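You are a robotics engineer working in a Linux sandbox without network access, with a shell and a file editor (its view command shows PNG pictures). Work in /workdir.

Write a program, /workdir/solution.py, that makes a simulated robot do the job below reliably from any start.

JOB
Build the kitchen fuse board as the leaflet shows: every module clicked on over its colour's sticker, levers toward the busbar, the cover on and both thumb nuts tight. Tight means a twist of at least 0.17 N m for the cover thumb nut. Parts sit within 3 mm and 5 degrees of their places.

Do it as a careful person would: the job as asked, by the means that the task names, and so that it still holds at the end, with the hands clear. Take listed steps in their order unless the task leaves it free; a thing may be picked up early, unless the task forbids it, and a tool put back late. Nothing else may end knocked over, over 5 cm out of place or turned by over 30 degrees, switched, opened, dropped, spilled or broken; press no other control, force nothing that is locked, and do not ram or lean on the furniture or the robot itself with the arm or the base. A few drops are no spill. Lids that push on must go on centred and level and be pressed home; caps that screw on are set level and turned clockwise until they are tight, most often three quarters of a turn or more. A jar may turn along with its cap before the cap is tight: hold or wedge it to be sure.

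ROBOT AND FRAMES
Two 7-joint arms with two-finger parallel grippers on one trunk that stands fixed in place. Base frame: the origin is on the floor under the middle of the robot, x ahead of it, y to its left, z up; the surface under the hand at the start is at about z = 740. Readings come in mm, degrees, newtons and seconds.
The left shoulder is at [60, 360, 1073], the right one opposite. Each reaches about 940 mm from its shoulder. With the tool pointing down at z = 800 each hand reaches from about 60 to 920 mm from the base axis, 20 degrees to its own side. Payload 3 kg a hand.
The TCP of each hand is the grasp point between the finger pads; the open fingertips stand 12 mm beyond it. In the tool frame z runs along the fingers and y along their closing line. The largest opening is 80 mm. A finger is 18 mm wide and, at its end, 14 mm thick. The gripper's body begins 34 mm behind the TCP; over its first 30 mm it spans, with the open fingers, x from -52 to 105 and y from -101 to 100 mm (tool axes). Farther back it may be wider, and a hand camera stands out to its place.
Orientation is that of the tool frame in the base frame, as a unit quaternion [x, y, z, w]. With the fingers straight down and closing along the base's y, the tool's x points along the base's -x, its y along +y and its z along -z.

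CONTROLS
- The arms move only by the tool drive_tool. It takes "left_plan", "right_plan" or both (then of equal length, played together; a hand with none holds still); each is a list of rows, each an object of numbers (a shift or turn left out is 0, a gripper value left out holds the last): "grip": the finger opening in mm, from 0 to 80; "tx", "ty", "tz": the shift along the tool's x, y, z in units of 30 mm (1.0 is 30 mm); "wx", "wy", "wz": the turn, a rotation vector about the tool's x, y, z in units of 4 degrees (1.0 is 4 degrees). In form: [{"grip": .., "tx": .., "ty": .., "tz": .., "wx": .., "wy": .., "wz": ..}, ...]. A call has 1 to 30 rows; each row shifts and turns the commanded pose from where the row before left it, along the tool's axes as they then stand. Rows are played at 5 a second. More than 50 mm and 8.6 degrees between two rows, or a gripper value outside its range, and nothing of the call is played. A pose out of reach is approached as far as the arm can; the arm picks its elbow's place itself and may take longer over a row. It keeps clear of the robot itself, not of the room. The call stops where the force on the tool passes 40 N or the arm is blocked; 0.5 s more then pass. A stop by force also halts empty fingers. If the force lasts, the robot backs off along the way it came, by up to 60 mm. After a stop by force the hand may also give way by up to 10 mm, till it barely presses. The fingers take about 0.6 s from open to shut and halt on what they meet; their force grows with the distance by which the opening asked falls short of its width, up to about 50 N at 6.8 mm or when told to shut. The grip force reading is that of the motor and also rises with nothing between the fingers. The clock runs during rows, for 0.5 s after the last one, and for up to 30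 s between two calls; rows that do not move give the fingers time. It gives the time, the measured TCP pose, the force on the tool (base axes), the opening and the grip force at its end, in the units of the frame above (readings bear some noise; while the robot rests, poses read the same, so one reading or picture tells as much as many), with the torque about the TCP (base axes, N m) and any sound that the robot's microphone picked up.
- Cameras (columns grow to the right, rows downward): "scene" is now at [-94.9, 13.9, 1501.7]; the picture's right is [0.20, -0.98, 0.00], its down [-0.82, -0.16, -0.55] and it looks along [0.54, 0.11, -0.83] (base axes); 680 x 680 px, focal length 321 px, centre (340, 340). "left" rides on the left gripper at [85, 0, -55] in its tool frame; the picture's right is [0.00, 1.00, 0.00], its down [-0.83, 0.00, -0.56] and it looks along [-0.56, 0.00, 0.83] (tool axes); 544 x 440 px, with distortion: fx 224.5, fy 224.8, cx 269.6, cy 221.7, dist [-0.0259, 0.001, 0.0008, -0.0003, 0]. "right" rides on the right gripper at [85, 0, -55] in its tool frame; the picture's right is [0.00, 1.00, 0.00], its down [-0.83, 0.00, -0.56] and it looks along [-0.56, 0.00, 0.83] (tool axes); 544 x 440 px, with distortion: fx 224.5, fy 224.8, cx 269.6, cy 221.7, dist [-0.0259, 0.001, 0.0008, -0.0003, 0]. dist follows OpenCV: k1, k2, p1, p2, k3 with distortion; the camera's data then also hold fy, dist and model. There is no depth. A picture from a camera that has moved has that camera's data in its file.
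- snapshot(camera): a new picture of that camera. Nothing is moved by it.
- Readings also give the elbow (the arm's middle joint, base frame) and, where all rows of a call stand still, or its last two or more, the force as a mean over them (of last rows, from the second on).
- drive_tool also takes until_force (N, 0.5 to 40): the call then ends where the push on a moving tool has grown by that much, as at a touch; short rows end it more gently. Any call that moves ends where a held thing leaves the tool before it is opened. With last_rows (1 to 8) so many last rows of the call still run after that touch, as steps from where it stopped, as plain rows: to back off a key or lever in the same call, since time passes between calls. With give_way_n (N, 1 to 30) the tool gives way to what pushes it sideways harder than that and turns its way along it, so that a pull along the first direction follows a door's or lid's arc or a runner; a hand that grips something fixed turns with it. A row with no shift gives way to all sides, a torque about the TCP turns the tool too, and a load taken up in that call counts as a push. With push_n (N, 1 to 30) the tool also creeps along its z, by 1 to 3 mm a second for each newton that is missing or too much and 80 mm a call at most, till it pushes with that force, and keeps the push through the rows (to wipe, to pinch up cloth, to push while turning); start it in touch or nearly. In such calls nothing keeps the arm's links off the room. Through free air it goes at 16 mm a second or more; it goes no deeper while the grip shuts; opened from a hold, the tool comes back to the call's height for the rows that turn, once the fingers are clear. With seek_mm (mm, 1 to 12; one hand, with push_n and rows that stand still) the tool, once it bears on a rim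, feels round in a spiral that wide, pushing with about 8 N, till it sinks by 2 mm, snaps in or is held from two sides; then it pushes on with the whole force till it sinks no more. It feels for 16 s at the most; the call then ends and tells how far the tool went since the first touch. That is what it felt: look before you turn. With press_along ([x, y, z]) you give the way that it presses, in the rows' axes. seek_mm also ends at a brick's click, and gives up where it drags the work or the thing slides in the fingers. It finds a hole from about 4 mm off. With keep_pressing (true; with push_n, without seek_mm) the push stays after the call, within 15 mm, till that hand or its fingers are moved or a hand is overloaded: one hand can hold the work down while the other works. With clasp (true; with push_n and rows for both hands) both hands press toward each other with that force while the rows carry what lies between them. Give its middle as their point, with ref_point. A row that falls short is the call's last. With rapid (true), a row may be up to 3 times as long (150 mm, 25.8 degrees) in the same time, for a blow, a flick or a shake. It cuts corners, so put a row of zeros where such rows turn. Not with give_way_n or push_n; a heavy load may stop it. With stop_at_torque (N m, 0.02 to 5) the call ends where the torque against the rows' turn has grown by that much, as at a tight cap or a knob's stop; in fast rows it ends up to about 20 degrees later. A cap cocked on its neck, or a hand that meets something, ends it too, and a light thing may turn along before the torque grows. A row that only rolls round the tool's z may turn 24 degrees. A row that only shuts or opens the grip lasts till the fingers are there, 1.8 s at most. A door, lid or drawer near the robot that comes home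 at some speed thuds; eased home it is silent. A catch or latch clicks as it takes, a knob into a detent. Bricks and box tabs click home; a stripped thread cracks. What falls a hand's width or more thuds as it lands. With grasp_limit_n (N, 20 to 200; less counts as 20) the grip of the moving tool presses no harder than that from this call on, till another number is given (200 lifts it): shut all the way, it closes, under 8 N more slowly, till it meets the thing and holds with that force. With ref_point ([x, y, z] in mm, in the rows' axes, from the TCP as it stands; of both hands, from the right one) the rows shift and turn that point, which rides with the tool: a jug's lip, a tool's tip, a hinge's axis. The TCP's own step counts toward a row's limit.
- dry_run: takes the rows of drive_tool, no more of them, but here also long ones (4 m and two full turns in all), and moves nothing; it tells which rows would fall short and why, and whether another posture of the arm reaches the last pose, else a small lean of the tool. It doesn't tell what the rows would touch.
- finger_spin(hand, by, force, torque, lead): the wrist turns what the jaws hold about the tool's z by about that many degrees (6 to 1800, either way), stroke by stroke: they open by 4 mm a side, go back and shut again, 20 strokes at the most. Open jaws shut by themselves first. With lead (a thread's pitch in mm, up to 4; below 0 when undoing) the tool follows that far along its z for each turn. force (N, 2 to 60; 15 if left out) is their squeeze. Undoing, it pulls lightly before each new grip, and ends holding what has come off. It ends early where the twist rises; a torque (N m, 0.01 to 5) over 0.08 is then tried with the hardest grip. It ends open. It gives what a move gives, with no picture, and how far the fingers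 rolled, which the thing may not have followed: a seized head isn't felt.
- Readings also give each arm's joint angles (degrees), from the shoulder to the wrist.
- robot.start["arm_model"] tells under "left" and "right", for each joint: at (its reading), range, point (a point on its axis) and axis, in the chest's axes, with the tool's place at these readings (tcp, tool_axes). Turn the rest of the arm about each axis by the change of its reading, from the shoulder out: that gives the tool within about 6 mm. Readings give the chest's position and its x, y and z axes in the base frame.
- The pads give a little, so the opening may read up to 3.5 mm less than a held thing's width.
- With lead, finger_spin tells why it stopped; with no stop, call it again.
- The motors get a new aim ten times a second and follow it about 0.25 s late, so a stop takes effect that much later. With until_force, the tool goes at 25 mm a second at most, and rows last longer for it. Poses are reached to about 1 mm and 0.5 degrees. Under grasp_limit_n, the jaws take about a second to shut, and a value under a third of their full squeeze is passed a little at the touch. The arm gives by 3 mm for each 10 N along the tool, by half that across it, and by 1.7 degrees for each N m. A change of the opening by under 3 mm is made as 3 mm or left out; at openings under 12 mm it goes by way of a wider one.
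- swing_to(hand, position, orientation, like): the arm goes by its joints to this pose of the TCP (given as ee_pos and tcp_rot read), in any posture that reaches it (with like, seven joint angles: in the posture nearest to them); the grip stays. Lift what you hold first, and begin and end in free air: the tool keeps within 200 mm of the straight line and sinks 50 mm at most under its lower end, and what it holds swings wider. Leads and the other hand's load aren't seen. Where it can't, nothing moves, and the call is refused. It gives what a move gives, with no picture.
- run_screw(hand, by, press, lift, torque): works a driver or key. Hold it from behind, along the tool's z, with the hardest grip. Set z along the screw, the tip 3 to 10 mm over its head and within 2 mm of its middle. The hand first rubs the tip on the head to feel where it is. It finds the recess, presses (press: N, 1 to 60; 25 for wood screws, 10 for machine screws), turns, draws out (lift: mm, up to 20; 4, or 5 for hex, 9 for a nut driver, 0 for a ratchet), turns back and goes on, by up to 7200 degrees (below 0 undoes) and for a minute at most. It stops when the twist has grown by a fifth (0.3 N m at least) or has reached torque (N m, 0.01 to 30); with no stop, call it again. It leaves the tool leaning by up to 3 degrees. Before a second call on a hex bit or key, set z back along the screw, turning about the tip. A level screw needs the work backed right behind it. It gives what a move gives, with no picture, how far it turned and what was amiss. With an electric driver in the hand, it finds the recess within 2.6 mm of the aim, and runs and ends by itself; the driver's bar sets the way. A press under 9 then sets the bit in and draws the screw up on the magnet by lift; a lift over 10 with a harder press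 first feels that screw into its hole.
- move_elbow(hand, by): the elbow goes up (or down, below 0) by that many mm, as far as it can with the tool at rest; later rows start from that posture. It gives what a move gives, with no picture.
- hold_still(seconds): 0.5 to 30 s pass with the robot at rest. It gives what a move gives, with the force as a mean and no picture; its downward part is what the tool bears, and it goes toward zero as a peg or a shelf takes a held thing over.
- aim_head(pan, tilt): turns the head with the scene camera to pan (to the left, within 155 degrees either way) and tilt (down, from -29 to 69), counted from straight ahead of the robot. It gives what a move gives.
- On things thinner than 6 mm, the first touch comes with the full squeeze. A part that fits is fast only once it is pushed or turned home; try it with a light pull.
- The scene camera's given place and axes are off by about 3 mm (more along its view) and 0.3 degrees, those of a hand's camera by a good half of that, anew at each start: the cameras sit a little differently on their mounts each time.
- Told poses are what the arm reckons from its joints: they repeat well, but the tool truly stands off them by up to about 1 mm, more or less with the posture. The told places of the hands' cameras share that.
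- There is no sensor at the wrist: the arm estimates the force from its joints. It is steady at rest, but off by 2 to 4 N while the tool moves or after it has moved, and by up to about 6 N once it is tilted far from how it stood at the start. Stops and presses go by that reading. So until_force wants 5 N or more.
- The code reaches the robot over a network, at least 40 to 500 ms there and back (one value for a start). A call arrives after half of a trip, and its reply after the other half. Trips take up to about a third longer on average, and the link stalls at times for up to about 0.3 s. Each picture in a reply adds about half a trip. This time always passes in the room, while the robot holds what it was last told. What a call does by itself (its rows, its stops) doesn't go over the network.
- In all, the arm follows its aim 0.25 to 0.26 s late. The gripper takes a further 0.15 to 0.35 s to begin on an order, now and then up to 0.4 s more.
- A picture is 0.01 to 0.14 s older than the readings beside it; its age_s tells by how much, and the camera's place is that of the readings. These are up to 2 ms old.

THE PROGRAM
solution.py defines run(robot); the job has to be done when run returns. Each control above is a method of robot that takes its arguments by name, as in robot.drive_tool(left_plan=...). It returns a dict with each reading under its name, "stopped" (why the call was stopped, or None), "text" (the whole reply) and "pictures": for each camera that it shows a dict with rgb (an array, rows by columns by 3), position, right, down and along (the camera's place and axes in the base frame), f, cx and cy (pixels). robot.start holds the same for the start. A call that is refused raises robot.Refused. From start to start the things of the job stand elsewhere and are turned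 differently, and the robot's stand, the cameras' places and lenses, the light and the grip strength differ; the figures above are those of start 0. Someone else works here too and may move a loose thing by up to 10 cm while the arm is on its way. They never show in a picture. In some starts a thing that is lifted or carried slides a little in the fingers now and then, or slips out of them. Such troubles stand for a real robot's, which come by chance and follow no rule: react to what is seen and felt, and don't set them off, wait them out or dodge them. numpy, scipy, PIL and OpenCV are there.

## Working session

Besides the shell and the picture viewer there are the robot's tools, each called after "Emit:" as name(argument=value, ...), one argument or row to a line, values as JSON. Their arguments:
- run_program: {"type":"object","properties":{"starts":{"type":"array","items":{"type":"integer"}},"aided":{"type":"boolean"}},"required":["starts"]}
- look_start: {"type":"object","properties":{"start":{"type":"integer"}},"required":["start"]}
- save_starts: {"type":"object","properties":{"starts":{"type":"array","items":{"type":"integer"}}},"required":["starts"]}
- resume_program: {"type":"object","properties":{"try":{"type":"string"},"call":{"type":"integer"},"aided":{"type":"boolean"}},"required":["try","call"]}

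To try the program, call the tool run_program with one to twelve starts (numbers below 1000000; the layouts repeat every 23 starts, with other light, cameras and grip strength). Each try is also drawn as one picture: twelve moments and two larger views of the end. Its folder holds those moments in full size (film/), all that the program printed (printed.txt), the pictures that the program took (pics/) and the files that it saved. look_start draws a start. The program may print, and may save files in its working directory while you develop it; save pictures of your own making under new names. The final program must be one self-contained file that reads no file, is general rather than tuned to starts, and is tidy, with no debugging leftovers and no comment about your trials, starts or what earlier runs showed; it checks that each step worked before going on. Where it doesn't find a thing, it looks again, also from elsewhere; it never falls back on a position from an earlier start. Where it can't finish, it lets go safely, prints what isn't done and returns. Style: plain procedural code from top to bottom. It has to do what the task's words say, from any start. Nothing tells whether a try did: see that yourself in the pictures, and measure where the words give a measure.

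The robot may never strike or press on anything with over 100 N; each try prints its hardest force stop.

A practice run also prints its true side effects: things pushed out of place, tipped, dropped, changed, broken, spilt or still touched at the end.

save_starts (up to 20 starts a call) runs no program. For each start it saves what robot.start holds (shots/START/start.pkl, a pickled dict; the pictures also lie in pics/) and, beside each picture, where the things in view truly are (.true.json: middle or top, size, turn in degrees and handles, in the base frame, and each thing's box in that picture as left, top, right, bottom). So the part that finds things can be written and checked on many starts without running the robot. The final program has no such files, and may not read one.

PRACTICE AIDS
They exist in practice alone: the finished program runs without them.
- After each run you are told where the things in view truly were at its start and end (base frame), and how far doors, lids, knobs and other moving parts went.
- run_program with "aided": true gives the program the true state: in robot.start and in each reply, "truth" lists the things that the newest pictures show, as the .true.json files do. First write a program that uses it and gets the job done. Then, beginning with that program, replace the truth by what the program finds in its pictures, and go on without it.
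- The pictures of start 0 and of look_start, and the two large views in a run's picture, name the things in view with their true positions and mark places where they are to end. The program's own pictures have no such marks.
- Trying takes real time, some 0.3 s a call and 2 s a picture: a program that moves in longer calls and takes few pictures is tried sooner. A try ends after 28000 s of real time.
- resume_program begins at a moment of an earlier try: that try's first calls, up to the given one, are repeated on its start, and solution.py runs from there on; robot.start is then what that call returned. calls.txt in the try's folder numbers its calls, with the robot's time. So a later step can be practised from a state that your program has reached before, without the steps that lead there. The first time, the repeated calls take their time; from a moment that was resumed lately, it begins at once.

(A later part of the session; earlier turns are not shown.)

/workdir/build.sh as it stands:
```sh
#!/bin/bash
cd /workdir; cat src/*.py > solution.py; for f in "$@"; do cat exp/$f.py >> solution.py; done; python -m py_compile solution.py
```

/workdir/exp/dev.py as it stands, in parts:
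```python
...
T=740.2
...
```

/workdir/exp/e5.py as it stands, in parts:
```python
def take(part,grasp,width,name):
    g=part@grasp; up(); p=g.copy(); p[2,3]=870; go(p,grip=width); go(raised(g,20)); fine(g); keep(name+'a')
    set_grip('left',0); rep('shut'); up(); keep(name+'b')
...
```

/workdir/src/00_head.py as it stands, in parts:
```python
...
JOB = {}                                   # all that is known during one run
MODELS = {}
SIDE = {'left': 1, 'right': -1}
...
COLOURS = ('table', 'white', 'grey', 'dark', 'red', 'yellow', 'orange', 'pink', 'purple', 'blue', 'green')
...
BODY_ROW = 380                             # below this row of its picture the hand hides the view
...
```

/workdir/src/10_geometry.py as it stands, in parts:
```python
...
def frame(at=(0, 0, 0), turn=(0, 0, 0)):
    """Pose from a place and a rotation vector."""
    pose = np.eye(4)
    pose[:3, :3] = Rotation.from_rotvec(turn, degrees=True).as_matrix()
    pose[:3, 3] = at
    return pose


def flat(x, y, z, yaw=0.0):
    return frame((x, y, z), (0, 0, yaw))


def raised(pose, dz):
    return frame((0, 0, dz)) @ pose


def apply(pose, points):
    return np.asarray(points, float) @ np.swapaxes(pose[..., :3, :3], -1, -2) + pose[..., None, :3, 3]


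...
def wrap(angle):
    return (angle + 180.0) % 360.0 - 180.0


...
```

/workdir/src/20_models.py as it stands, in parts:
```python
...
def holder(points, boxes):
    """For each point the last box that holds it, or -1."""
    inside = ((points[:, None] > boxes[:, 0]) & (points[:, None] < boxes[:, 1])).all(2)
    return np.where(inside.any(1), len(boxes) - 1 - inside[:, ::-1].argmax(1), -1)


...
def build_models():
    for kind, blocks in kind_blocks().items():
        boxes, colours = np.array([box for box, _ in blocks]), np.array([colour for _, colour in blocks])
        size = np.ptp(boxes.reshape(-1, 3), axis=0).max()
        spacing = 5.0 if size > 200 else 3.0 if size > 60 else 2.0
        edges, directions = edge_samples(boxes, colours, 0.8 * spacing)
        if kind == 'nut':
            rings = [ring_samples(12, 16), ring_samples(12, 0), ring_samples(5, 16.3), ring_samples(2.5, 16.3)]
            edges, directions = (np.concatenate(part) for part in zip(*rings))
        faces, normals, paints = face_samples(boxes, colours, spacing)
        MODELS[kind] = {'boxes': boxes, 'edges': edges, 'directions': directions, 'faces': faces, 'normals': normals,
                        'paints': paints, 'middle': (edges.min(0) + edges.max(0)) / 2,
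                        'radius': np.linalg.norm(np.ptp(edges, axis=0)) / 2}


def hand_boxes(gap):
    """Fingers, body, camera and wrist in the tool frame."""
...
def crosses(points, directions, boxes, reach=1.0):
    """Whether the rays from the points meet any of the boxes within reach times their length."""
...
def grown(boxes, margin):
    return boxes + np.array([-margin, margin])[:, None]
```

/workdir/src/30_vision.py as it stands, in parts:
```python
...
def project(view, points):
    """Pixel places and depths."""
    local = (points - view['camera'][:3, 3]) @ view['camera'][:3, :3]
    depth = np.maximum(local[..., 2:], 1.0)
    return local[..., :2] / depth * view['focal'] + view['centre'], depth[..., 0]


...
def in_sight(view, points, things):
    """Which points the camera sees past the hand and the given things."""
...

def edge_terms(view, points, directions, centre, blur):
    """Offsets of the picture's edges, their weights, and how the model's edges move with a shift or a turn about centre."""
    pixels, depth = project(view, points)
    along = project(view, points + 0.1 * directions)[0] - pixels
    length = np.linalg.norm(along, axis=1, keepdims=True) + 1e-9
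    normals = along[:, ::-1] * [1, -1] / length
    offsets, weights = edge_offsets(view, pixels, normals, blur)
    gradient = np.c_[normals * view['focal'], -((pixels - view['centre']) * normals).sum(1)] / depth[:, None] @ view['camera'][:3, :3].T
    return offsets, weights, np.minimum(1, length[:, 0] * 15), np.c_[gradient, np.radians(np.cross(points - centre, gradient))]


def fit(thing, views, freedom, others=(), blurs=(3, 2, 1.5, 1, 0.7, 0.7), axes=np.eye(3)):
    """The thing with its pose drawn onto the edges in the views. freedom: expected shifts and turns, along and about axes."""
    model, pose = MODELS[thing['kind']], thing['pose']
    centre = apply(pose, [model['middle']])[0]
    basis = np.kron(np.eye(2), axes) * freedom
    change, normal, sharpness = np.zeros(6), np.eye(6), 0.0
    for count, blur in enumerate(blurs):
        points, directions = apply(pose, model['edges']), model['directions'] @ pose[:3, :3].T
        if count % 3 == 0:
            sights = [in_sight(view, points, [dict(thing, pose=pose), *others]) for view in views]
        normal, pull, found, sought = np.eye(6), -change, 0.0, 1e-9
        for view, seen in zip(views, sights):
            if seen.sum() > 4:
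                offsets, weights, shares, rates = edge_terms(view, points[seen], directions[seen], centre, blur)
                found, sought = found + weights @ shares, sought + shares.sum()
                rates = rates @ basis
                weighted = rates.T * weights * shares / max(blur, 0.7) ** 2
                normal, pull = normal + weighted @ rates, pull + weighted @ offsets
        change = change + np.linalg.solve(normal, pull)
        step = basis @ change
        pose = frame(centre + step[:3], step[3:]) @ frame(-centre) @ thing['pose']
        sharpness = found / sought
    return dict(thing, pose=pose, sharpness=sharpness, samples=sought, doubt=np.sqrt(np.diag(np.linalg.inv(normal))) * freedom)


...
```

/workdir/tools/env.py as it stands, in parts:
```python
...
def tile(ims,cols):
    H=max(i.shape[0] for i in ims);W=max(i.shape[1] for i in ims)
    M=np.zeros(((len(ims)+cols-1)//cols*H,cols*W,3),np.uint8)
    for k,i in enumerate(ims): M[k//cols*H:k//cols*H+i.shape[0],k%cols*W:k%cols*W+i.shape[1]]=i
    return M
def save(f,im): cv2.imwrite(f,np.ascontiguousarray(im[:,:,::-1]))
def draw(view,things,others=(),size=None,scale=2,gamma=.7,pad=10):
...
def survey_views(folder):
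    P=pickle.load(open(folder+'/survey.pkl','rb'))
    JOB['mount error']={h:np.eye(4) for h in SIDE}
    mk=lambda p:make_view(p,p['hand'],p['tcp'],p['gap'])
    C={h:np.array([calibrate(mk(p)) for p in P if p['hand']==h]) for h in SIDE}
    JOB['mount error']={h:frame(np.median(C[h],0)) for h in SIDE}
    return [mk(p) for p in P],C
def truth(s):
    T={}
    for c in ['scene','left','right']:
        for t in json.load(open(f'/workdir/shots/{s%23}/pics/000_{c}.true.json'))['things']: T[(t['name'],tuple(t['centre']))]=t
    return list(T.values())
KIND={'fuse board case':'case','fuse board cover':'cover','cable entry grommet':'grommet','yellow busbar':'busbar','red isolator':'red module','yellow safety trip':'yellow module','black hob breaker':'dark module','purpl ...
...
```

View /workdir/view/a.png

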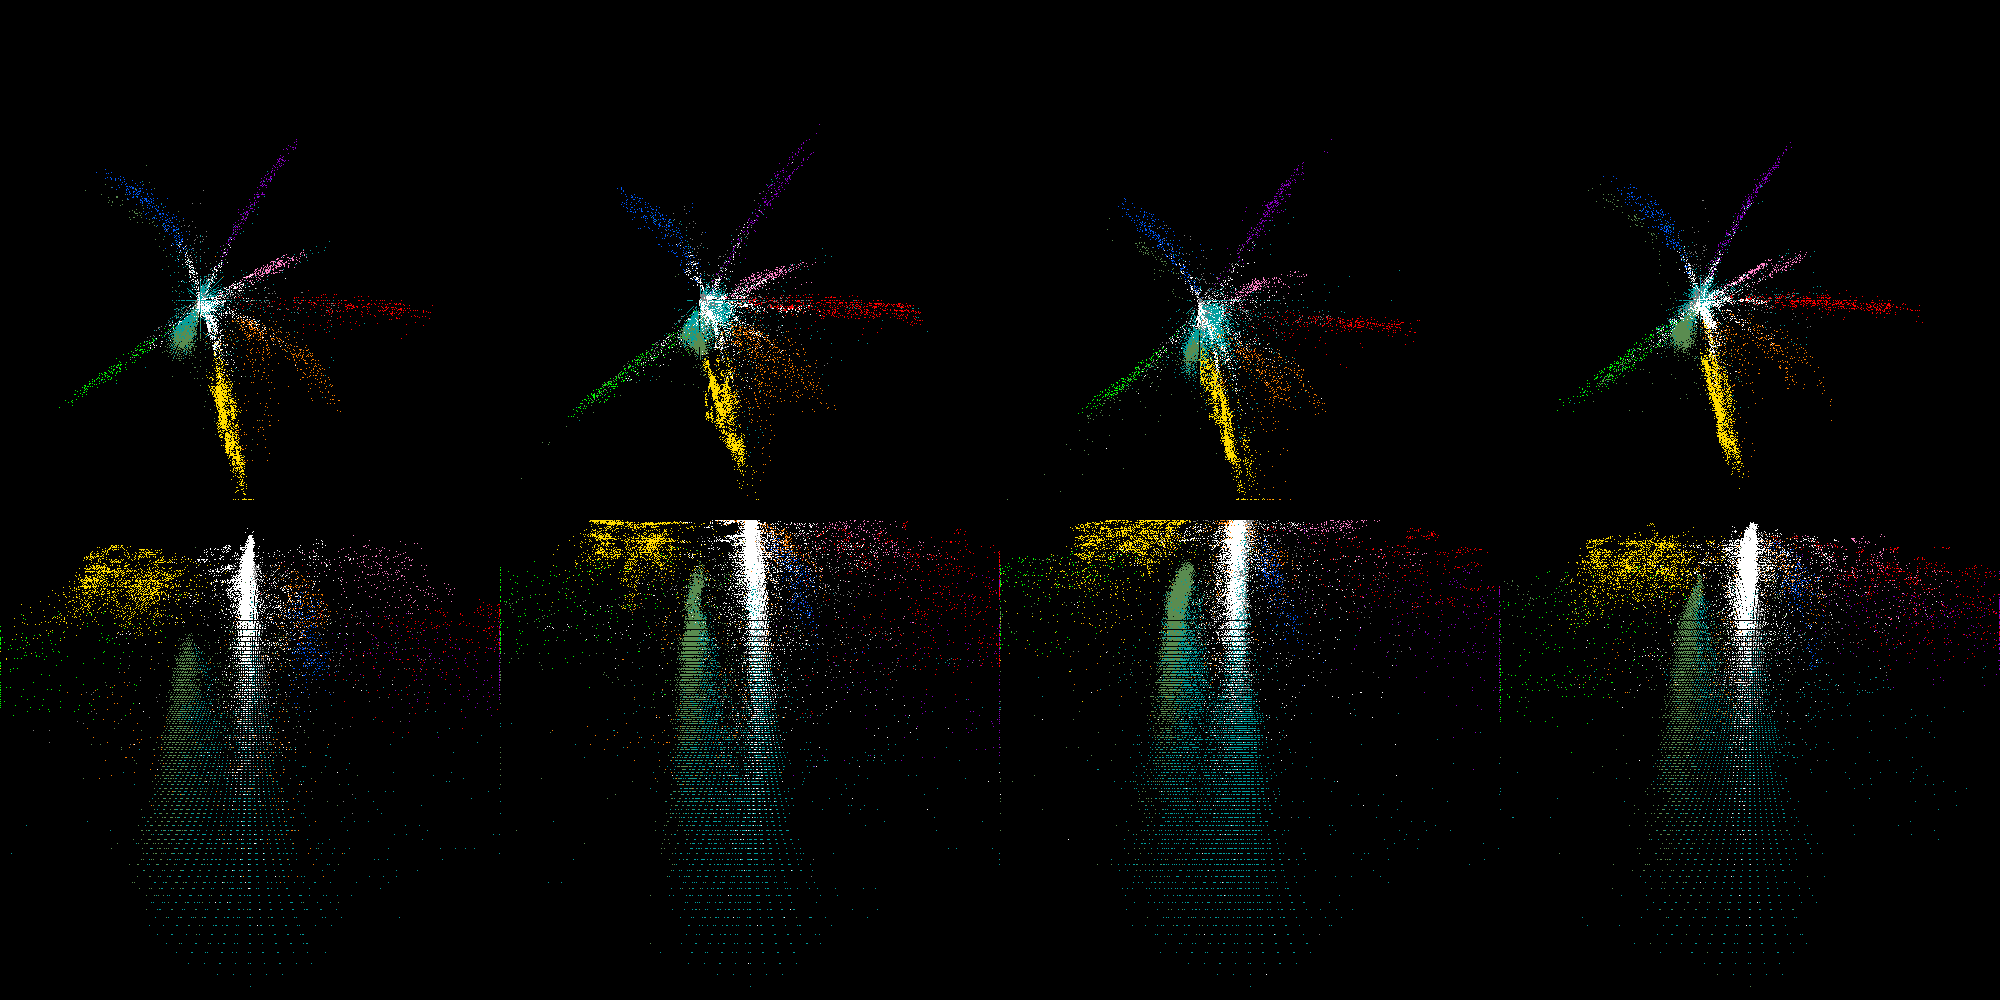

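```bash
cd /workdir && cat >> src/00_head.py <<'E'

# Log colour ratios (red over green, blue over green) of the paints, against white.
HUES = {'red': (1.1, -0.05), 'yellow': (0.22, -1.1), 'orange': (0.7, -0.55), 'pink': (0.62, 0.3), 'purple': (0.55, 1.0),
        'blue': (-0.5, 0.8), 'green': (-0.8, -0.62)}
CELL, LAYER, LAYERS = 2.5, 4.0, 22         # the grid in which things are searched
UPRIGHT, SIDES, ENDS, TOP = [(0, 0, 0)], [(0, 90, 0), (0, -90, 0)], [(90, 0, 0), (-90, 0, 0)], [(0, 180, 0)]
E
cat > src/35_search.py <<'E'

# ---------------------------------------------------------------- finding things

def chroma(image):
    logs = np.log(image.astype(np.float32) + 12)
    return logs[..., ::2] - logs[..., 1:2]


def ground_grid(low, high, step):
    return np.stack(np.meshgrid(np.arange(low[0], high[0], step), np.arange(low[1], high[1], step), [JOB['table']]), -1)[:, :, 0]


def balance(hand, views):
    """Learns how white and the table look in this hand's camera."""
    ground = ground_grid((220, -250), (900, 250), 6).reshape(-1, 3)
    pixels = np.concatenate([view['image'][tuple(project(view, ground[in_sight(view, ground, [])])[0].astype(int).T[::-1])]
                             for view in views if view['hand'] == hand])
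    tints = chroma(pixels)
    table = np.median(tints, 0)
    for width in (0.15, 0.1, 0.06, 0.06):
        table = tints[np.linalg.norm(tints - table, axis=1) < width].mean(0)
    level = np.where((pixels.max(1) < 248) & (np.linalg.norm(tints - table, axis=1) > 0.12), pixels.min(1), 0)
    white = np.median(tints[level >= np.percentile(level, 93)], 0)
    JOB['tints'][hand] = white, table - white


def memberships(view):
    """For each pixel, how much it looks like each of COLOURS (0 to 255)."""
    if 'colours' not in view:
        white, table = JOB['tints'][view['hand']]
        image = cv2.GaussianBlur(view['image'], (0, 0), 0.6)
        tint, level = chroma(image) - white, image.max(2).astype(np.float32)
        strength = np.linalg.norm(tint, axis=2)

        def like(hue, least, most, width):
            hue = np.float32(hue)
            share = np.clip(tint @ hue / (hue @ hue), least, most)
            return np.exp(-0.5 * ((tint - share[..., None] * hue) ** 2).sum(2) / width ** 2)

        tabletop, plain = like(table, 0.75, 1.6, 0.07), like(table, -0.2, 0.1, 0.075)
        level /= np.median(level[tabletop > 0.5]) if (tabletop > 0.5).mean() > 0.03 else 0.6 * np.median(level)
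        layers = [tabletop * (1 - plain) * np.clip(level * 8 - 0.8, 0, 1), plain * np.clip(level * 2 - 0.7, 0, 1),
                  plain * np.clip(level * 4 - 0.8, 0, 1) * np.clip(2.6 - level, 0.4, 1),
                  like(table, -0.4, 0.2, 0.14) * np.clip(2.0 - level * 2, 0.15, 1)]
        layers += [like(HUES[name], 0.4, 1.5, 0.04 + 0.16 * strength) * np.clip(strength * 8 - 0.8, 0, 1) * (1 - tabletop)
                   for name in COLOURS[4:]]
        view['colours'] = (255 * np.dstack(layers)).astype(np.uint8)
    return view['colours']


def open_pixels(view):
    """For each pixel the cosine of its ray against straight down, and 0 where the hand is in the way."""
    rows, columns = np.indices(view['image'].shape[:2])
    rays = np.dstack([(columns - view['centre'][0]) / view['focal'], (rows - view['centre'][1]) / view['focal'], 0 * rows + 1])
    steep = np.clip(-rays @ view['camera'][2, :3] / np.linalg.norm(rays, axis=2), 0, 1).astype(np.float32)
    steep[BODY_ROW:] = 0
    for box in grown(hand_boxes(view['gap'])[-6:], 1.5):
        outline = project(view, apply(view['tool'], corners(box)))[0]
        cv2.fillConvexPoly(steep, cv2.convexHull(outline.astype(np.int32)), 0)
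    return steep


def plane_picture(view, image, low, size, step, height):
    """The image as it falls on a level grid at that height over the table."""
    to_camera = np.linalg.inv(view['camera'])[:3] @ np.array([[step, 0, low[0]], [0, step, low[1]], [0, 0, JOB['table'] + height], [0, 0, 1]])
    lens = np.array([[view['focal'], 0, view['centre'][0]], [0, view['focal'], view['centre'][1]], [0, 0, 1]])
    return cv2.warpPerspective(image, lens @ to_camera, size, flags=cv2.INTER_LINEAR | cv2.WARP_INVERSE_MAP)


def colour_volume(views, low, high):
    """How well the views agree on each colour, at each place over a patch of the table."""
    size = tuple(int(n) for n in np.ceil((np.array(high) - low) / CELL))
    layered = []
    for view in views:
        weight = open_pixels(view) ** 4
        stack = (np.dstack([memberships(view), np.full(weight.shape, 255, np.uint8)]) * weight[..., None]).astype(np.uint8)
        layered.append([np.ascontiguousarray(stack[..., k:k + 4]) for k in (0, 4, 8)])
    volume = np.zeros((LAYERS, size[1], size[0], len(COLOURS)), np.uint8)
    for layer in range(LAYERS):
        total = np.zeros((size[1], size[0], 12), np.uint16)
        for view, images in zip(views, layered):
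            total += np.dstack([plane_picture(view, image, low, size, CELL, layer * LAYER) for image in images])
        volume[layer] = total[..., :-1] * (255 / (total[..., -1:] + np.float32(8)))
    return {'values': volume, 'low': np.array(low, float)}


def resting(kind, turn):
    """The pose of a thing that is turned so and rests on the plane z = 0, with its middle over the origin."""
    pose = frame(turn=turn) @ frame(-MODELS[kind]['middle'])
    return raised(pose, -apply(pose, MODELS[kind]['boxes'].reshape(-1, 3))[:, 2].min())


def template(kind, turn):
    """Points on a resting thing's top with their colours, and points just beside it that must not have those colours."""
    model = MODELS[kind]
    if turn not in model.setdefault('templates', {}):
        pose, half = resting(kind, turn), int(model['radius']) + 8
        heights, paints = np.zeros((2, 2 * half, 2 * half), np.uint8)
        boxes = np.sort(apply(pose, model['boxes']), 1)
        for index in np.argsort(boxes[:, 1, 2], kind='stable'):
            (x0, y0), (x1, y1) = np.round(boxes[index, :, :2] + half).astype(int)
            heights[y0:y1, x0:x1], paints[y0:y1, x0:x1] = round(boxes[index, 1, 2]), model['colours'][index]
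        points, colours, weights, anchor = [], [], [], None
        for paint in sorted(set(paints.ravel()) - {0}, key=lambda c: (c > 3, (paints == c).sum() if c > 3 else -c)):
            mask = (paints == paint).astype(np.uint8)
            depth = cv2.distanceTransform(mask, cv2.DIST_L2, 3)
            tops = cv2.dilate(heights * mask, np.ones((11, 11), np.uint8))
            beside = (tops > 0) & (cv2.dilate(mask, np.ones((5, 5), np.uint8)) == 0) & (heights <= tops + 1)
            for area, levels, sign in ((depth >= min(1.9, depth.max()), heights, 1.0), (beside, tops, -0.7)):
                rows, columns = np.nonzero(area)
                count = int(np.clip(mask.sum() ** 0.5, 6, 40))
                chosen = np.random.default_rng(0).permutation(len(rows))[:count]
                points += [(columns[k] + 0.5 - half, rows[k] + 0.5 - half, levels[rows[k], columns[k]]) for k in chosen]
                colours += [paint] * len(chosen)
                weights += [sign * count ** -0.4] * len(chosen)
            if anchor is None or paint > 3:
                row, column = np.unravel_index(depth.argmax(), depth.shape)
                anchor = np.array([column + 0.5 - half, row + 0.5 - half, 0]), int(round(heights[row, column] / LAYER)), paint
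        weights = np.float32(weights)
        model['templates'][turn] = (np.array(points) - anchor[0], np.array(colours), weights / weights.clip(0).sum() / 255,
                                    frame(-anchor[0]) @ pose, anchor[1:])
    return model['templates'][turn]


def proposals(volume, kind, turn, allowed, count):
    """The best places for a thing resting that way."""
    points, colours, weights, pose, (layer, paint) = template(kind, turn)
    values = volume['values']
    likeness = (values[min(layer, LAYERS - 1), :, :, paint] * allowed).ravel()
    cells = np.argsort(-likeness.astype(int), kind='stable')[:6000 if paint <= 3 else 500]
    cells = cells[likeness[cells] > 25].astype(np.int32)
    rows, columns = np.divmod(cells, values.shape[2])
    yaws = np.arange(0, 360, 360 if kind == 'nut' and turn in UPRIGHT else min(10, 220 / MODELS[kind]['radius']))
    scores = np.zeros((len(yaws), len(cells)), np.float32)
    for k, yaw in enumerate(yaws):
        x, y, z = np.round(apply(flat(0, 0, 0, yaw), points) / [CELL, CELL, LAYER]).astype(np.int32).T
        offsets = (((np.minimum(z, LAYERS - 1) * values.shape[1] + y) * values.shape[2] + x) * len(COLOURS) + colours).astype(np.int32)
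        scores[k] = values.take(cells[:, None] * len(COLOURS) + offsets, mode='clip') @ weights
    found = []
    while len(found) < count and scores.size and scores.max() > 0.1:
        k, cell = np.unravel_index(scores.argmax(), scores.shape)
        x, y = volume['low'] + CELL * np.array([columns[cell], rows[cell]])
        found.append({'kind': kind, 'pose': flat(x, y, JOB['table'], yaws[k]) @ pose, 'match': float(scores[k, cell])})
        scores[np.ix_(abs(wrap(yaws - yaws[k])) < 35, np.hypot(rows - rows[cell], columns - columns[cell]) < 6)] = 0
    return found


def colour_match(thing, views, others):
    """How well the faces that the views show have the model's colours (0 to 1)."""
    model = MODELS[thing['kind']]
    points, normals = apply(thing['pose'], model['faces'][::3]), model['normals'][::3] @ thing['pose'][:3, :3].T
    sums, areas = np.zeros((2, len(COLOURS)))
    for view in views:
        rays = view['camera'][:3, 3] - points
        facing = (normals * rays).sum(1) / np.linalg.norm(rays, axis=1)
        seen = np.flatnonzero(facing > 0.2)
        seen = seen[in_sight(view, points[seen], [thing, *others])]
        columns, rows = np.round(project(view, points[seen])[0]).astype(int).T
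        paints = model['paints'][::3][seen]
        shaded = np.where(paints == 1, 2, paints)
        likeness = np.maximum(memberships(view)[rows, columns, paints], memberships(view)[rows, columns, shaded]) / 255
        np.add.at(sums, paints, likeness * facing[seen])
        np.add.at(areas, paints, facing[seen])
    return (sums / (areas + 1e-9)) @ areas ** 0.4 / ((areas ** 0.4).sum() + 1e-9)


def centre_of(thing):
    return apply(thing['pose'], [MODELS[thing['kind']]['middle']])[0]


def nearby(point, things, distance):
    return [thing for thing in things if np.linalg.norm(centre_of(thing) - point) < distance + MODELS[thing['kind']]['radius']]


def overlaps(thing, others):
    for other in nearby(centre_of(thing), others, MODELS[thing['kind']]['radius']):
        for one, two in ((thing, other), (other, thing)):
            points = apply(np.linalg.inv(two['pose']) @ one['pose'], MODELS[one['kind']]['faces'][::5])
            bounds = MODELS[two['kind']]['boxes']
            if (holder(points, grown(np.array([[bounds[:, 0].min(0), bounds[:, 1].max(0)]]), -1.0)) >= 0).mean() > 0.08:
                return True
    return False


def best_views(views, thing, count):
    points = apply(thing['pose'], MODELS[thing['kind']]['edges'][::12])
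    merit = [in_sight(view, points, []).mean() / np.linalg.norm(view['camera'][:3, 3] - centre_of(thing)) ** 2 for view in views]
    return [views[k] for k in np.argsort(merit)[::-1][:count]]


def ways_to_rest(kind):
    if kind in ('case', 'cover'):
        return UPRIGHT
    if kind in ('busbar', 'grommet'):
        return UPRIGHT + ENDS
    if kind == 'nut':
        return UPRIGHT
    return UPRIGHT + SIDES


def search(volume, views, kind, others, allowed, count=1):
    """Up to count things of that kind, apart from each other and from the others."""
    allowed = allowed.astype(np.uint8)
    for other in others:
        outline = (apply(other['pose'], MODELS[other['kind']]['edges'])[:, :2] - volume['low']) / CELL
        cv2.fillConvexPoly(allowed, cv2.convexHull(np.round(outline).astype(np.int32)), 0)
    tried = [thing for turn in ways_to_rest(kind) for thing in proposals(volume, kind, turn, allowed, 3 * count + 2)]
    tried = sorted((thing for thing in tried if not overlaps(thing, others)), key=lambda thing: -thing['match'])
    fitted = []
    for thing in tried[:4 * count + 2]:
        chosen, around = best_views(views, thing, 5), nearby(centre_of(thing), others, 120)
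        thing = fit(thing, chosen, np.array([3, 3, 0.3, 0.05, 0.05, 5]), around)
        thing['colour'] = colour_match(thing, chosen, around)
        thing['merit'] = thing['match'] * thing['colour'] * thing['sharpness']
        fitted.append(thing)
    found = []
    for thing in sorted(fitted, key=lambda thing: -thing['merit']):
        if len(found) < count and not overlaps(thing, [*others, *found]):
            found.append(thing)
    JOB['debug'] = fitted
    return found
E
python - <<'E'
import re
s=open('/workdir/src/20_models.py').read()
s=s.replace("MODELS[kind] = {'boxes': boxes, 'edges'","MODELS[kind] = {'boxes': boxes, 'colours': colours, 'edges'")
s+='''

def corners(boxes):
    pick = np.array(np.meshgrid(*[(0, 1)] * 3)).reshape(3, -1).T
    return boxes[..., pick, [0, 1, 2]].reshape(-1, 3)
'''
open('/workdir/src/20_models.py','w').write(s)
E
cat >> tools/env.py <<'E'
JOB['table']=740.3; JOB['tints']={}
PAL=np.array([[60,110,50],[255,255,255],[128,128,128],[0,130,130],[255,0,0],[255,220,0],[255,128,0],[255,130,200],[140,0,200],[0,90,255],[0,255,0]])
def paint(m): return (PAL[m.argmax(-1)]*(m.max(-1,keepdims=True)/255)).astype(np.uint8)
WANT=[('case',1),('cover',1),('busbar',1),('earth bar',1),('neutral bar',1)]+[(c+' module',1) for c in ('red','yellow','purple','blue','orange','pink','green','dark','white')]+[('end stop',2),('nut',2),('grommet',3)]
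def against(s,t):
    c=[(np.linalg.norm(centre_of(t)[:2]-u['centre'][:2]),u) for u in truth(s) if KIND.get(u['name'])==t['kind']]
    if not c: return 'n/a'
    d,u=min(c,key=lambda a:a[0]); yaw=np.degrees(np.arctan2(t['pose'][1,0],t['pose'][0,0]))
    return 'err %.1f'%d+(' yaw %.1f'%wrap(yaw-u['yaw']) if u['tilt']<45 else ' lying' if abs(t['pose'][2,2])<.5 else ' NOT LYING')
E
cat > /tmp/t.py <<'E'
exec(open('/workdir/tools/env.py').read())
s=int(sys.argv[1])
V,C=survey_views(f'runs/010_start{s}')
for h in SIDE: balance(h,V)
print(JOB['tints'])
t0=time.time(); vol=colour_volume(V,(120,-560),(1050,520)); print('vol',time.time()-t0)
allowed=np.ones(vol['values'].shape[1:3],bool); found=[]
for k,n in WANT:
    t0=time.time(); r=search(vol,V,k,found,allowed,n); found+=r
    for t in r: print('%-14s'%k,centre_of(t).round(0),'m %.2f c %.2f s %.2f'%(t['match'],t['colour'],t['sharpness']),against(s,t),'| %.1fs'%(time.time()-t0),[round(u['merit']/r[0]['merit'],2).item() for u in JOB['debug']])
save('view/a.png',tile([paint(memberships(V[5])),paint(memberships(V[12])),draw(V[5],found,size=544),draw(V[12],found,size=544)]+[cv2.resize(paint(vol['values'][l]),None,fx=1.3,fy=1.3)[::-1] for l in (0,4,9,17)],4))
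E
python /tmp/t.py 33
```

```text
{'left': (array([ 0.03, -0.07], dtype=float32), array([-0.09, -0.23], dtype=float32)), 'right': (array([ 0.04, -0.09], dtype=float32), array([-0.09, -0.23], dtype=float32))}
vol 3.878627300262451
case           [579. -48. 776.] m 0.69 c 0.80 s 0.62 err 0.1 yaw -0.0 | 1.4s [1.0, 0.03, 0.03, 0.03, 0.02]
cover          [ 575. -242.  755.] m 0.90 c 0.89 s 0.69 err 0.6 yaw 0.0 | 0.7s [1.0, 0.4, 0.52, 0.41, 0.25]
busbar         [291. 166. 748.] m 0.55 c 0.56 s 0.27 err 0.8 yaw -0.6 | 0.6s [1.0, 0.86, 0.56, 0.57, 0.5, 0.49]
earth bar      [384.  27. 747.] m 0.58 c 0.63 s 0.58 n/a | 0.6s [1.0, 0.97, 0.44, 0.44, 0.38, 0.39]
neutral bar    [235.   9. 747.] m 0.50 c 0.49 s 0.56 n/a | 0.6s [1.0, 0.99, 0.52, 0.48, 0.35, 0.38]
red module     [324. -98. 757.] m 0.78 c 0.81 s 0.63 err 0.7 lying | 0.7s [1.0, 0.27, 0.64, 0.12, 0.23, 0.15]
yellow module  [ 357. -356.  757.] m 0.83 c 0.77 s 0.60 err 0.3 lying | 0.7s [1.0, 0.33, 0.42, 0.24, 0.17, 0.11]
purple module  [ 881. -257.  776.] m 0.56 c 0.69 s 0.62 err 1.1 yaw -0.0 | 0.6s [1.0, 0.33, 0.12, 0.06, 0.06, 0.05]
blue module    [ 386. -249.  777.] m 0.63 c 0.70 s 0.59 err 0.3 yaw 0.5 | 0.7s [1.0, 0.36, 0.15, 0.04, 0.1, 0.05]
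orange module  [752. -27. 777.] m 0.46 c 0.63 s 0.59 err 1.2 yaw -0.7 | 0.6s [1.0, 0.09, 0.09, 0.41, 0.22, 0.21]
pink module    [ 856. -153.  776.] m 0.52 c 0.69 s 0.60 err 1.8 yaw -0.0 | 0.6s [1.0, 0.4, 0.13, 0.1, 0.09, 0.08]
green module   [ 734. -142.  777.] m 0.62 c 0.65 s 0.60 err 0.9 yaw 0.9 | 0.7s [1.0, 0.32, 0.1, 0.08, 0.1, 0.07]
dark module    [ 783. -133.  777.] m 0.56 c 0.68 s 0.60 err 1.4 yaw 0.2 | 1.0s [1.0, 0.1, 0.14, 0.12, 0.46, 0.12]
white module   [ 799. -258.  748.] m 0.85 c 0.85 s 0.69 err 1.3 lying | 0.9s [1.0, 0.98, 0.27, 0.24, 0.21, 0.21]
end stop       [908. -89. 759.] m 0.79 c 0.79 s 0.50 err 100.7 yaw 170.7 | 1.0s [0.86, 1.0, 0.81, 0.9, 0.18, 0.17, 0.18, 0.17, 0.23, 0.18]
end stop       [908. -89. 759.] m 0.71 c 0.79 s 0.50 err 100.7 yaw -9.4 | 1.0s [0.86, 1.0, 0.81, 0.9, 0.18, 0.17, 0.18, 0.17, 0.23, 0.18]
nut            [ 530. -400.  748.] m 0.16 c 0.26 s 0.38 n/a | 0.5s [1.0, 0.49, 0.47, 0.73, 0.35, 0.58, 0.36]
nut            [ 630. -403.  749.] m 0.12 c 0.22 s 0.32 n/a | 0.5s [1.0, 0.49, 0.47, 0.73, 0.35, 0.58, 0.36]
grommet        [ 242. -284.  751.] m 0.69 c 0.85 s 0.55 err 1.8 yaw 91.2 | 1.3s [0.03, 0.04, 0.04, 0.02, 0.02, 0.02, 0.07, 0.05, 0.11, 0.02, 0.03, 1.0, 0.03, 0.1]
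grommet        [125. 226. 755.] m 0.69 c 0.94 s 0.05 err 362.3 yaw -103.7 | 1.3s [0.03, 0.04, 0.04, 0.02, 0.02, 0.02, 0.07, 0.05, 0.11, 0.02, 0.03, 1.0, 0.03, 0.1]
grommet        [124. 203. 755.] m 0.69 c 0.96 s 0.03 err 362.9 yaw -99.9 | 1.3s [0.03, 0.04, 0.04, 0.02, 0.02, 0.02, 0.07, 0.05, 0.11, 0.02, 0.03, 1.0, 0.03, 0.1]<string>:444: RuntimeWarning: overflow encountered in scalar negative
```

View /workdir/view/a.png

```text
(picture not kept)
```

```bash
cd /workdir
python - <<'E'
p='/workdir/src/35_search.py'; s=open(p).read()
s=s.replace("key=lambda c: (c > 3, (paints == c).sum() if c > 3 else -c))","key=lambda c: (c > 3, (paints == c).sum() if c > 3 else -int(c)))")
s=s.replace("if anchor is None or paint > 3:","if anchor is None or paint > 3 and depth.max() > 2.9:")
s=s.replace("""            points = apply(np.linalg.inv(two['pose']) @ one['pose'], MODELS[one['kind']]['faces'][::5])
""","""            model = MODELS[one['kind']]
            points = apply(np.linalg.inv(two['pose']) @ one['pose'], (model['faces'] - 2.5 * model['normals'])[::5])
""")
s=s.replace("""    tried = [thing for turn in ways_to_rest(kind) for thing in proposals(volume, kind, turn, allowed, 3 * count + 2)]
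    tried = sorted((thing for thing in tried if not overlaps(thing, others)), key=lambda thing: -thing['match'])
    fitted = []
    for thing in tried[:4 * count + 2]:
""","""    tried = []
    for turn in ways_to_rest(kind):
        tried += [thing for thing in proposals(volume, kind, turn, allowed, 3 * count + 3) if not overlaps(thing, others)][:2 * count + 1]
    fitted = []
    for thing in tried:
        if thing['match'] < 0.4 * max(other['match'] for other in tried):
            continue
""")
s=s.replace("    if kind in ('busbar', 'grommet'):\n        return UPRIGHT + ENDS\n","    if kind == 'busbar':\n        return UPRIGHT + ENDS\n    if kind in ('grommet', 'end stop', 'white module', 'earth bar', 'neutral bar'):\n        return UPRIGHT + SIDES[:1]\n")
s=s.replace("    yaws = np.arange(0, 360, 360 if kind == 'nut' and turn in UPRIGHT else min(10, 220 / MODELS[kind]['radius']))",
"    period = 360 if turn not in UPRIGHT else 1 if kind == 'nut' else 180 if kind in TWO_WAY else 360\n    yaws = np.arange(0, period, min(10, 220 / MODELS[kind]['radius']))")
s+='''

def table_outline(volume):
    """The cells of the volume's grid that lie over the table."""
    top = cv2.morphologyEx((volume['values'][0, :, :, 0] > 128).astype(np.uint8), cv2.MORPH_OPEN, np.ones((7, 7), np.uint8))
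    _, labels, stats, _ = cv2.connectedComponentsWithStats(top)
    large = np.flatnonzero(stats[1:, 4] > 0.1 * stats[1:, 4].max()) + 1
    return cv2.fillConvexPoly(np.zeros_like(top), cv2.convexHull(cv2.findNonZero(np.isin(labels, large).astype(np.uint8))), 1)
'''
open(p,'w').write(s)
p='/workdir/src/00_head.py'; s=open(p).read()
s+="TWO_WAY = ('grommet', 'end stop', 'white module', 'earth bar', 'neutral bar')   # the same when turned end for end\n"
open(p,'w').write(s)
p='/workdir/src/30_vision.py'; s=open(p).read()
s=s.replace("""            sights = [in_sight(view, points, [dict(thing, pose=pose), *others]) for view in views]
""","""            sights = [showing_edges(view, dict(thing, pose=pose), others) for view in views]
""")
s=s.replace("def edge_terms(","""def showing_edges(view, thing, others):
    \"\"\"The edges that a picture can show: of black things only the outline.\"\"\"
    model = MODELS[thing['kind']]
    seen = in_sight(view, apply(thing['pose'], model['edges']), [thing, *others])
    if thing['kind'] in ('grommet', 'nut'):
        eye = apply(np.linalg.inv(thing['pose']), [view['camera'][:3, 3]])
        brass = (thing['kind'] == 'nut') & (np.hypot(*model['edges'][:, :2].T) < 6)
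        seen &= brass | ~crosses(model['edges'], model['edges'] - eye, grown(model['boxes'], -0.4))
    return seen


def edge_terms(""")
open(p,'w').write(s)
E
cat > /tmp/t.py <<'E'
exec(open('/workdir/tools/env.py').read())
for s in map(int,sys.argv[1:]):
    V,C=survey_views(glob.glob(f'runs/*_start{s}')[0])
    for h in SIDE: balance(h,V)
    t0=time.time(); vol=colour_volume(V,(120,-560),(1050,520))
    allowed=table_outline(vol); found=[]
    for k,n in WANT:
        r=search(vol,V,k,found,allowed,n); found+=r
        alt=max([u['merit'] for u in JOB['debug'] if all(np.linalg.norm(centre_of(u)-centre_of(t))>3 or abs(u['pose'][2,2]-t['pose'][2,2])>.5 or (k not in TWO_WAY and u['pose'][:3,1]@t['pose'][:3,1]<0) for t in r)]+[0])
        for t in r:
            a=against(s,t); bad=a!='n/a' and (float(a.split()[1])>3 or 'NOT' in a)
            if bad or alt>.6*t['merit'] or k in('nut','grommet','end stop','busbar'): print(s,'%-14s'%k,centre_of(t).round(0),'m %.2f c %.2f s %.2f alt %.2f'%(t['match'],t['colour'],t['sharpness'],alt/t['merit']),a)
        if len(r)<n: print(s,k,'MISSING')
    print('time',round(time.time()-t0,1))
E
python /tmp/t.py 23 30 33 37
```

```text
23 busbar         [339. 179. 754.] m 0.57 c 0.67 s 0.57 alt 0.75 err 1.6 yaw 0.7
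23 yellow module  [248. -39. 758.] m 0.29 c 0.38 s 0.15 alt 0.80 err 7.4 lying
23 dark module    [877. 369. 749.] m 0.67 c 0.84 s 0.56 alt 0.30 err 382.1 yaw -147.9
23 white module   [188. 479. 773.] m 0.41 c 0.62 s 0.05 alt 0.94 err 694.4 NOT LYING
23 end stop       [838. 201. 760.] m 0.63 c 0.72 s 0.47 alt 0.40 err 69.7 yaw 160.4
23 end stop       [849. 271. 759.] m 0.69 c 0.72 s 0.42 alt 0.42 err 0.7 yaw 179.8
23 nut            [245. 291. 749.] m 0.31 c 0.48 s 0.51 alt 0.52 n/a
23 nut            [395. 299. 748.] m 0.27 c 0.45 s 0.55 alt 0.59 n/a
23 grommet        [599. 337. 750.] m 0.54 c 0.87 s 0.53 alt 0.52 err 0.6 yaw 91.0
23 grommet        [642. 247. 752.] m 0.54 c 0.82 s 0.44 alt 0.67 err 2.0 yaw -90.2
23 grommet        [307.  61. 752.] m 0.51 c 0.73 s 0.49 alt 0.71 err 0.5 yaw 89.8
time 12.5
30 busbar         [313. 106. 754.] m 0.51 c 0.66 s 0.59 alt 0.68 err 0.8 yaw 0.0
30 end stop       [ 886. -113.  759.] m 0.62 c 0.81 s 0.36 alt 0.54 err 158.7 yaw -35.9
30 end stop       [726. -99. 759.] m 0.56 c 0.67 s 0.36 alt 0.72 err 2.1 yaw -179.2
30 nut            [ 252. -241.  748.] m 0.47 c 0.53 s 0.50 alt 0.36 n/a
30 nut            [401.  30. 748.] m 0.39 c 0.50 s 0.53 alt 0.43 n/a
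30 grommet        [419. 118. 751.] m 0.64 c 0.88 s 0.57 alt 0.38 err 1.0 yaw 90.1
30 grommet        [ 353. -327.  751.] m 0.61 c 0.85 s 0.52 alt 0.44 err 0.6 yaw -92.3
30 grommet        [ 557. -116.  751.] m 0.63 c 0.76 s 0.43 alt 0.58 err 0.4 yaw 86.6
time 14.2
33 busbar         [293. 166. 753.] m 0.33 c 0.55 s 0.61 alt 0.80 err 1.6 yaw 0.0
33 red module     [324. -98. 757.] m 0.78 c 0.81 s 0.63 alt 0.64 err 0.7 lying
33 end stop       [908. -89. 759.] m 0.79 c 0.79 s 0.50 alt 0.35 err 100.7 yaw 170.7
33 end stop       [833. -20. 759.] m 0.82 c 0.71 s 0.46 alt 0.41 err 1.5 yaw 179.6
33 nut            [ 288. -254.  748.] m 0.36 c 0.48 s 0.62 alt 0.55 n/a
33 nut            [300.  -3. 748.] m 0.36 c 0.46 s 0.64 alt 0.55 n/a
33 grommet        [488. 214. 752.] m 0.61 c 0.83 s 0.57 alt 0.55 err 1.0 yaw 89.8
33 grommet        [599. 135. 752.] m 0.63 c 0.85 s 0.50 alt 0.59 err 0.3 yaw 89.9
33 grommet        [ 242. -282.  752.] m 0.63 c 0.85 s 0.47 alt 0.63 err 2.7 yaw -80.8
time 14.5
37 busbar         [329. 177. 754.] m 0.43 c 0.60 s 0.53 alt 0.75 err 0.6 yaw 0.3
37 dark module    [701. 256. 750.] m 0.63 c 0.78 s 0.50 alt 0.99 err 361.6 yaw 141.8
37 white module   [777. -96. 773.] m 0.55 c 0.80 s 0.44 alt 0.41 err 364.4 NOT LYING
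37 end stop       [838. 110. 758.] m 0.81 c 0.71 s 0.45 alt 0.41 err 0.8 yaw 179.8
37 end stop       [799. 148. 758.] m 0.73 c 0.74 s 0.42 alt 0.46 err 53.5 yaw -23.3
37 nut            [392.  63. 749.] m 0.42 c 0.47 s 0.55 alt 0.45 n/a
37 nut            [384. 143. 749.] m 0.41 c 0.47 s 0.54 alt 0.47 n/a
37 grommet        [310.  21. 752.] m 0.71 c 0.84 s 0.58 alt 0.45 err 1.1 yaw -89.5
37 grommet        [362.   8. 752.] m 0.70 c 0.84 s 0.53 alt 0.49 err 0.9 yaw 90.6
37 grommet        [ 344. -159.  752.] m 0.70 c 0.88 s 0.50 alt 0.51 err 2.2 yaw 91.6
time 14.6
```

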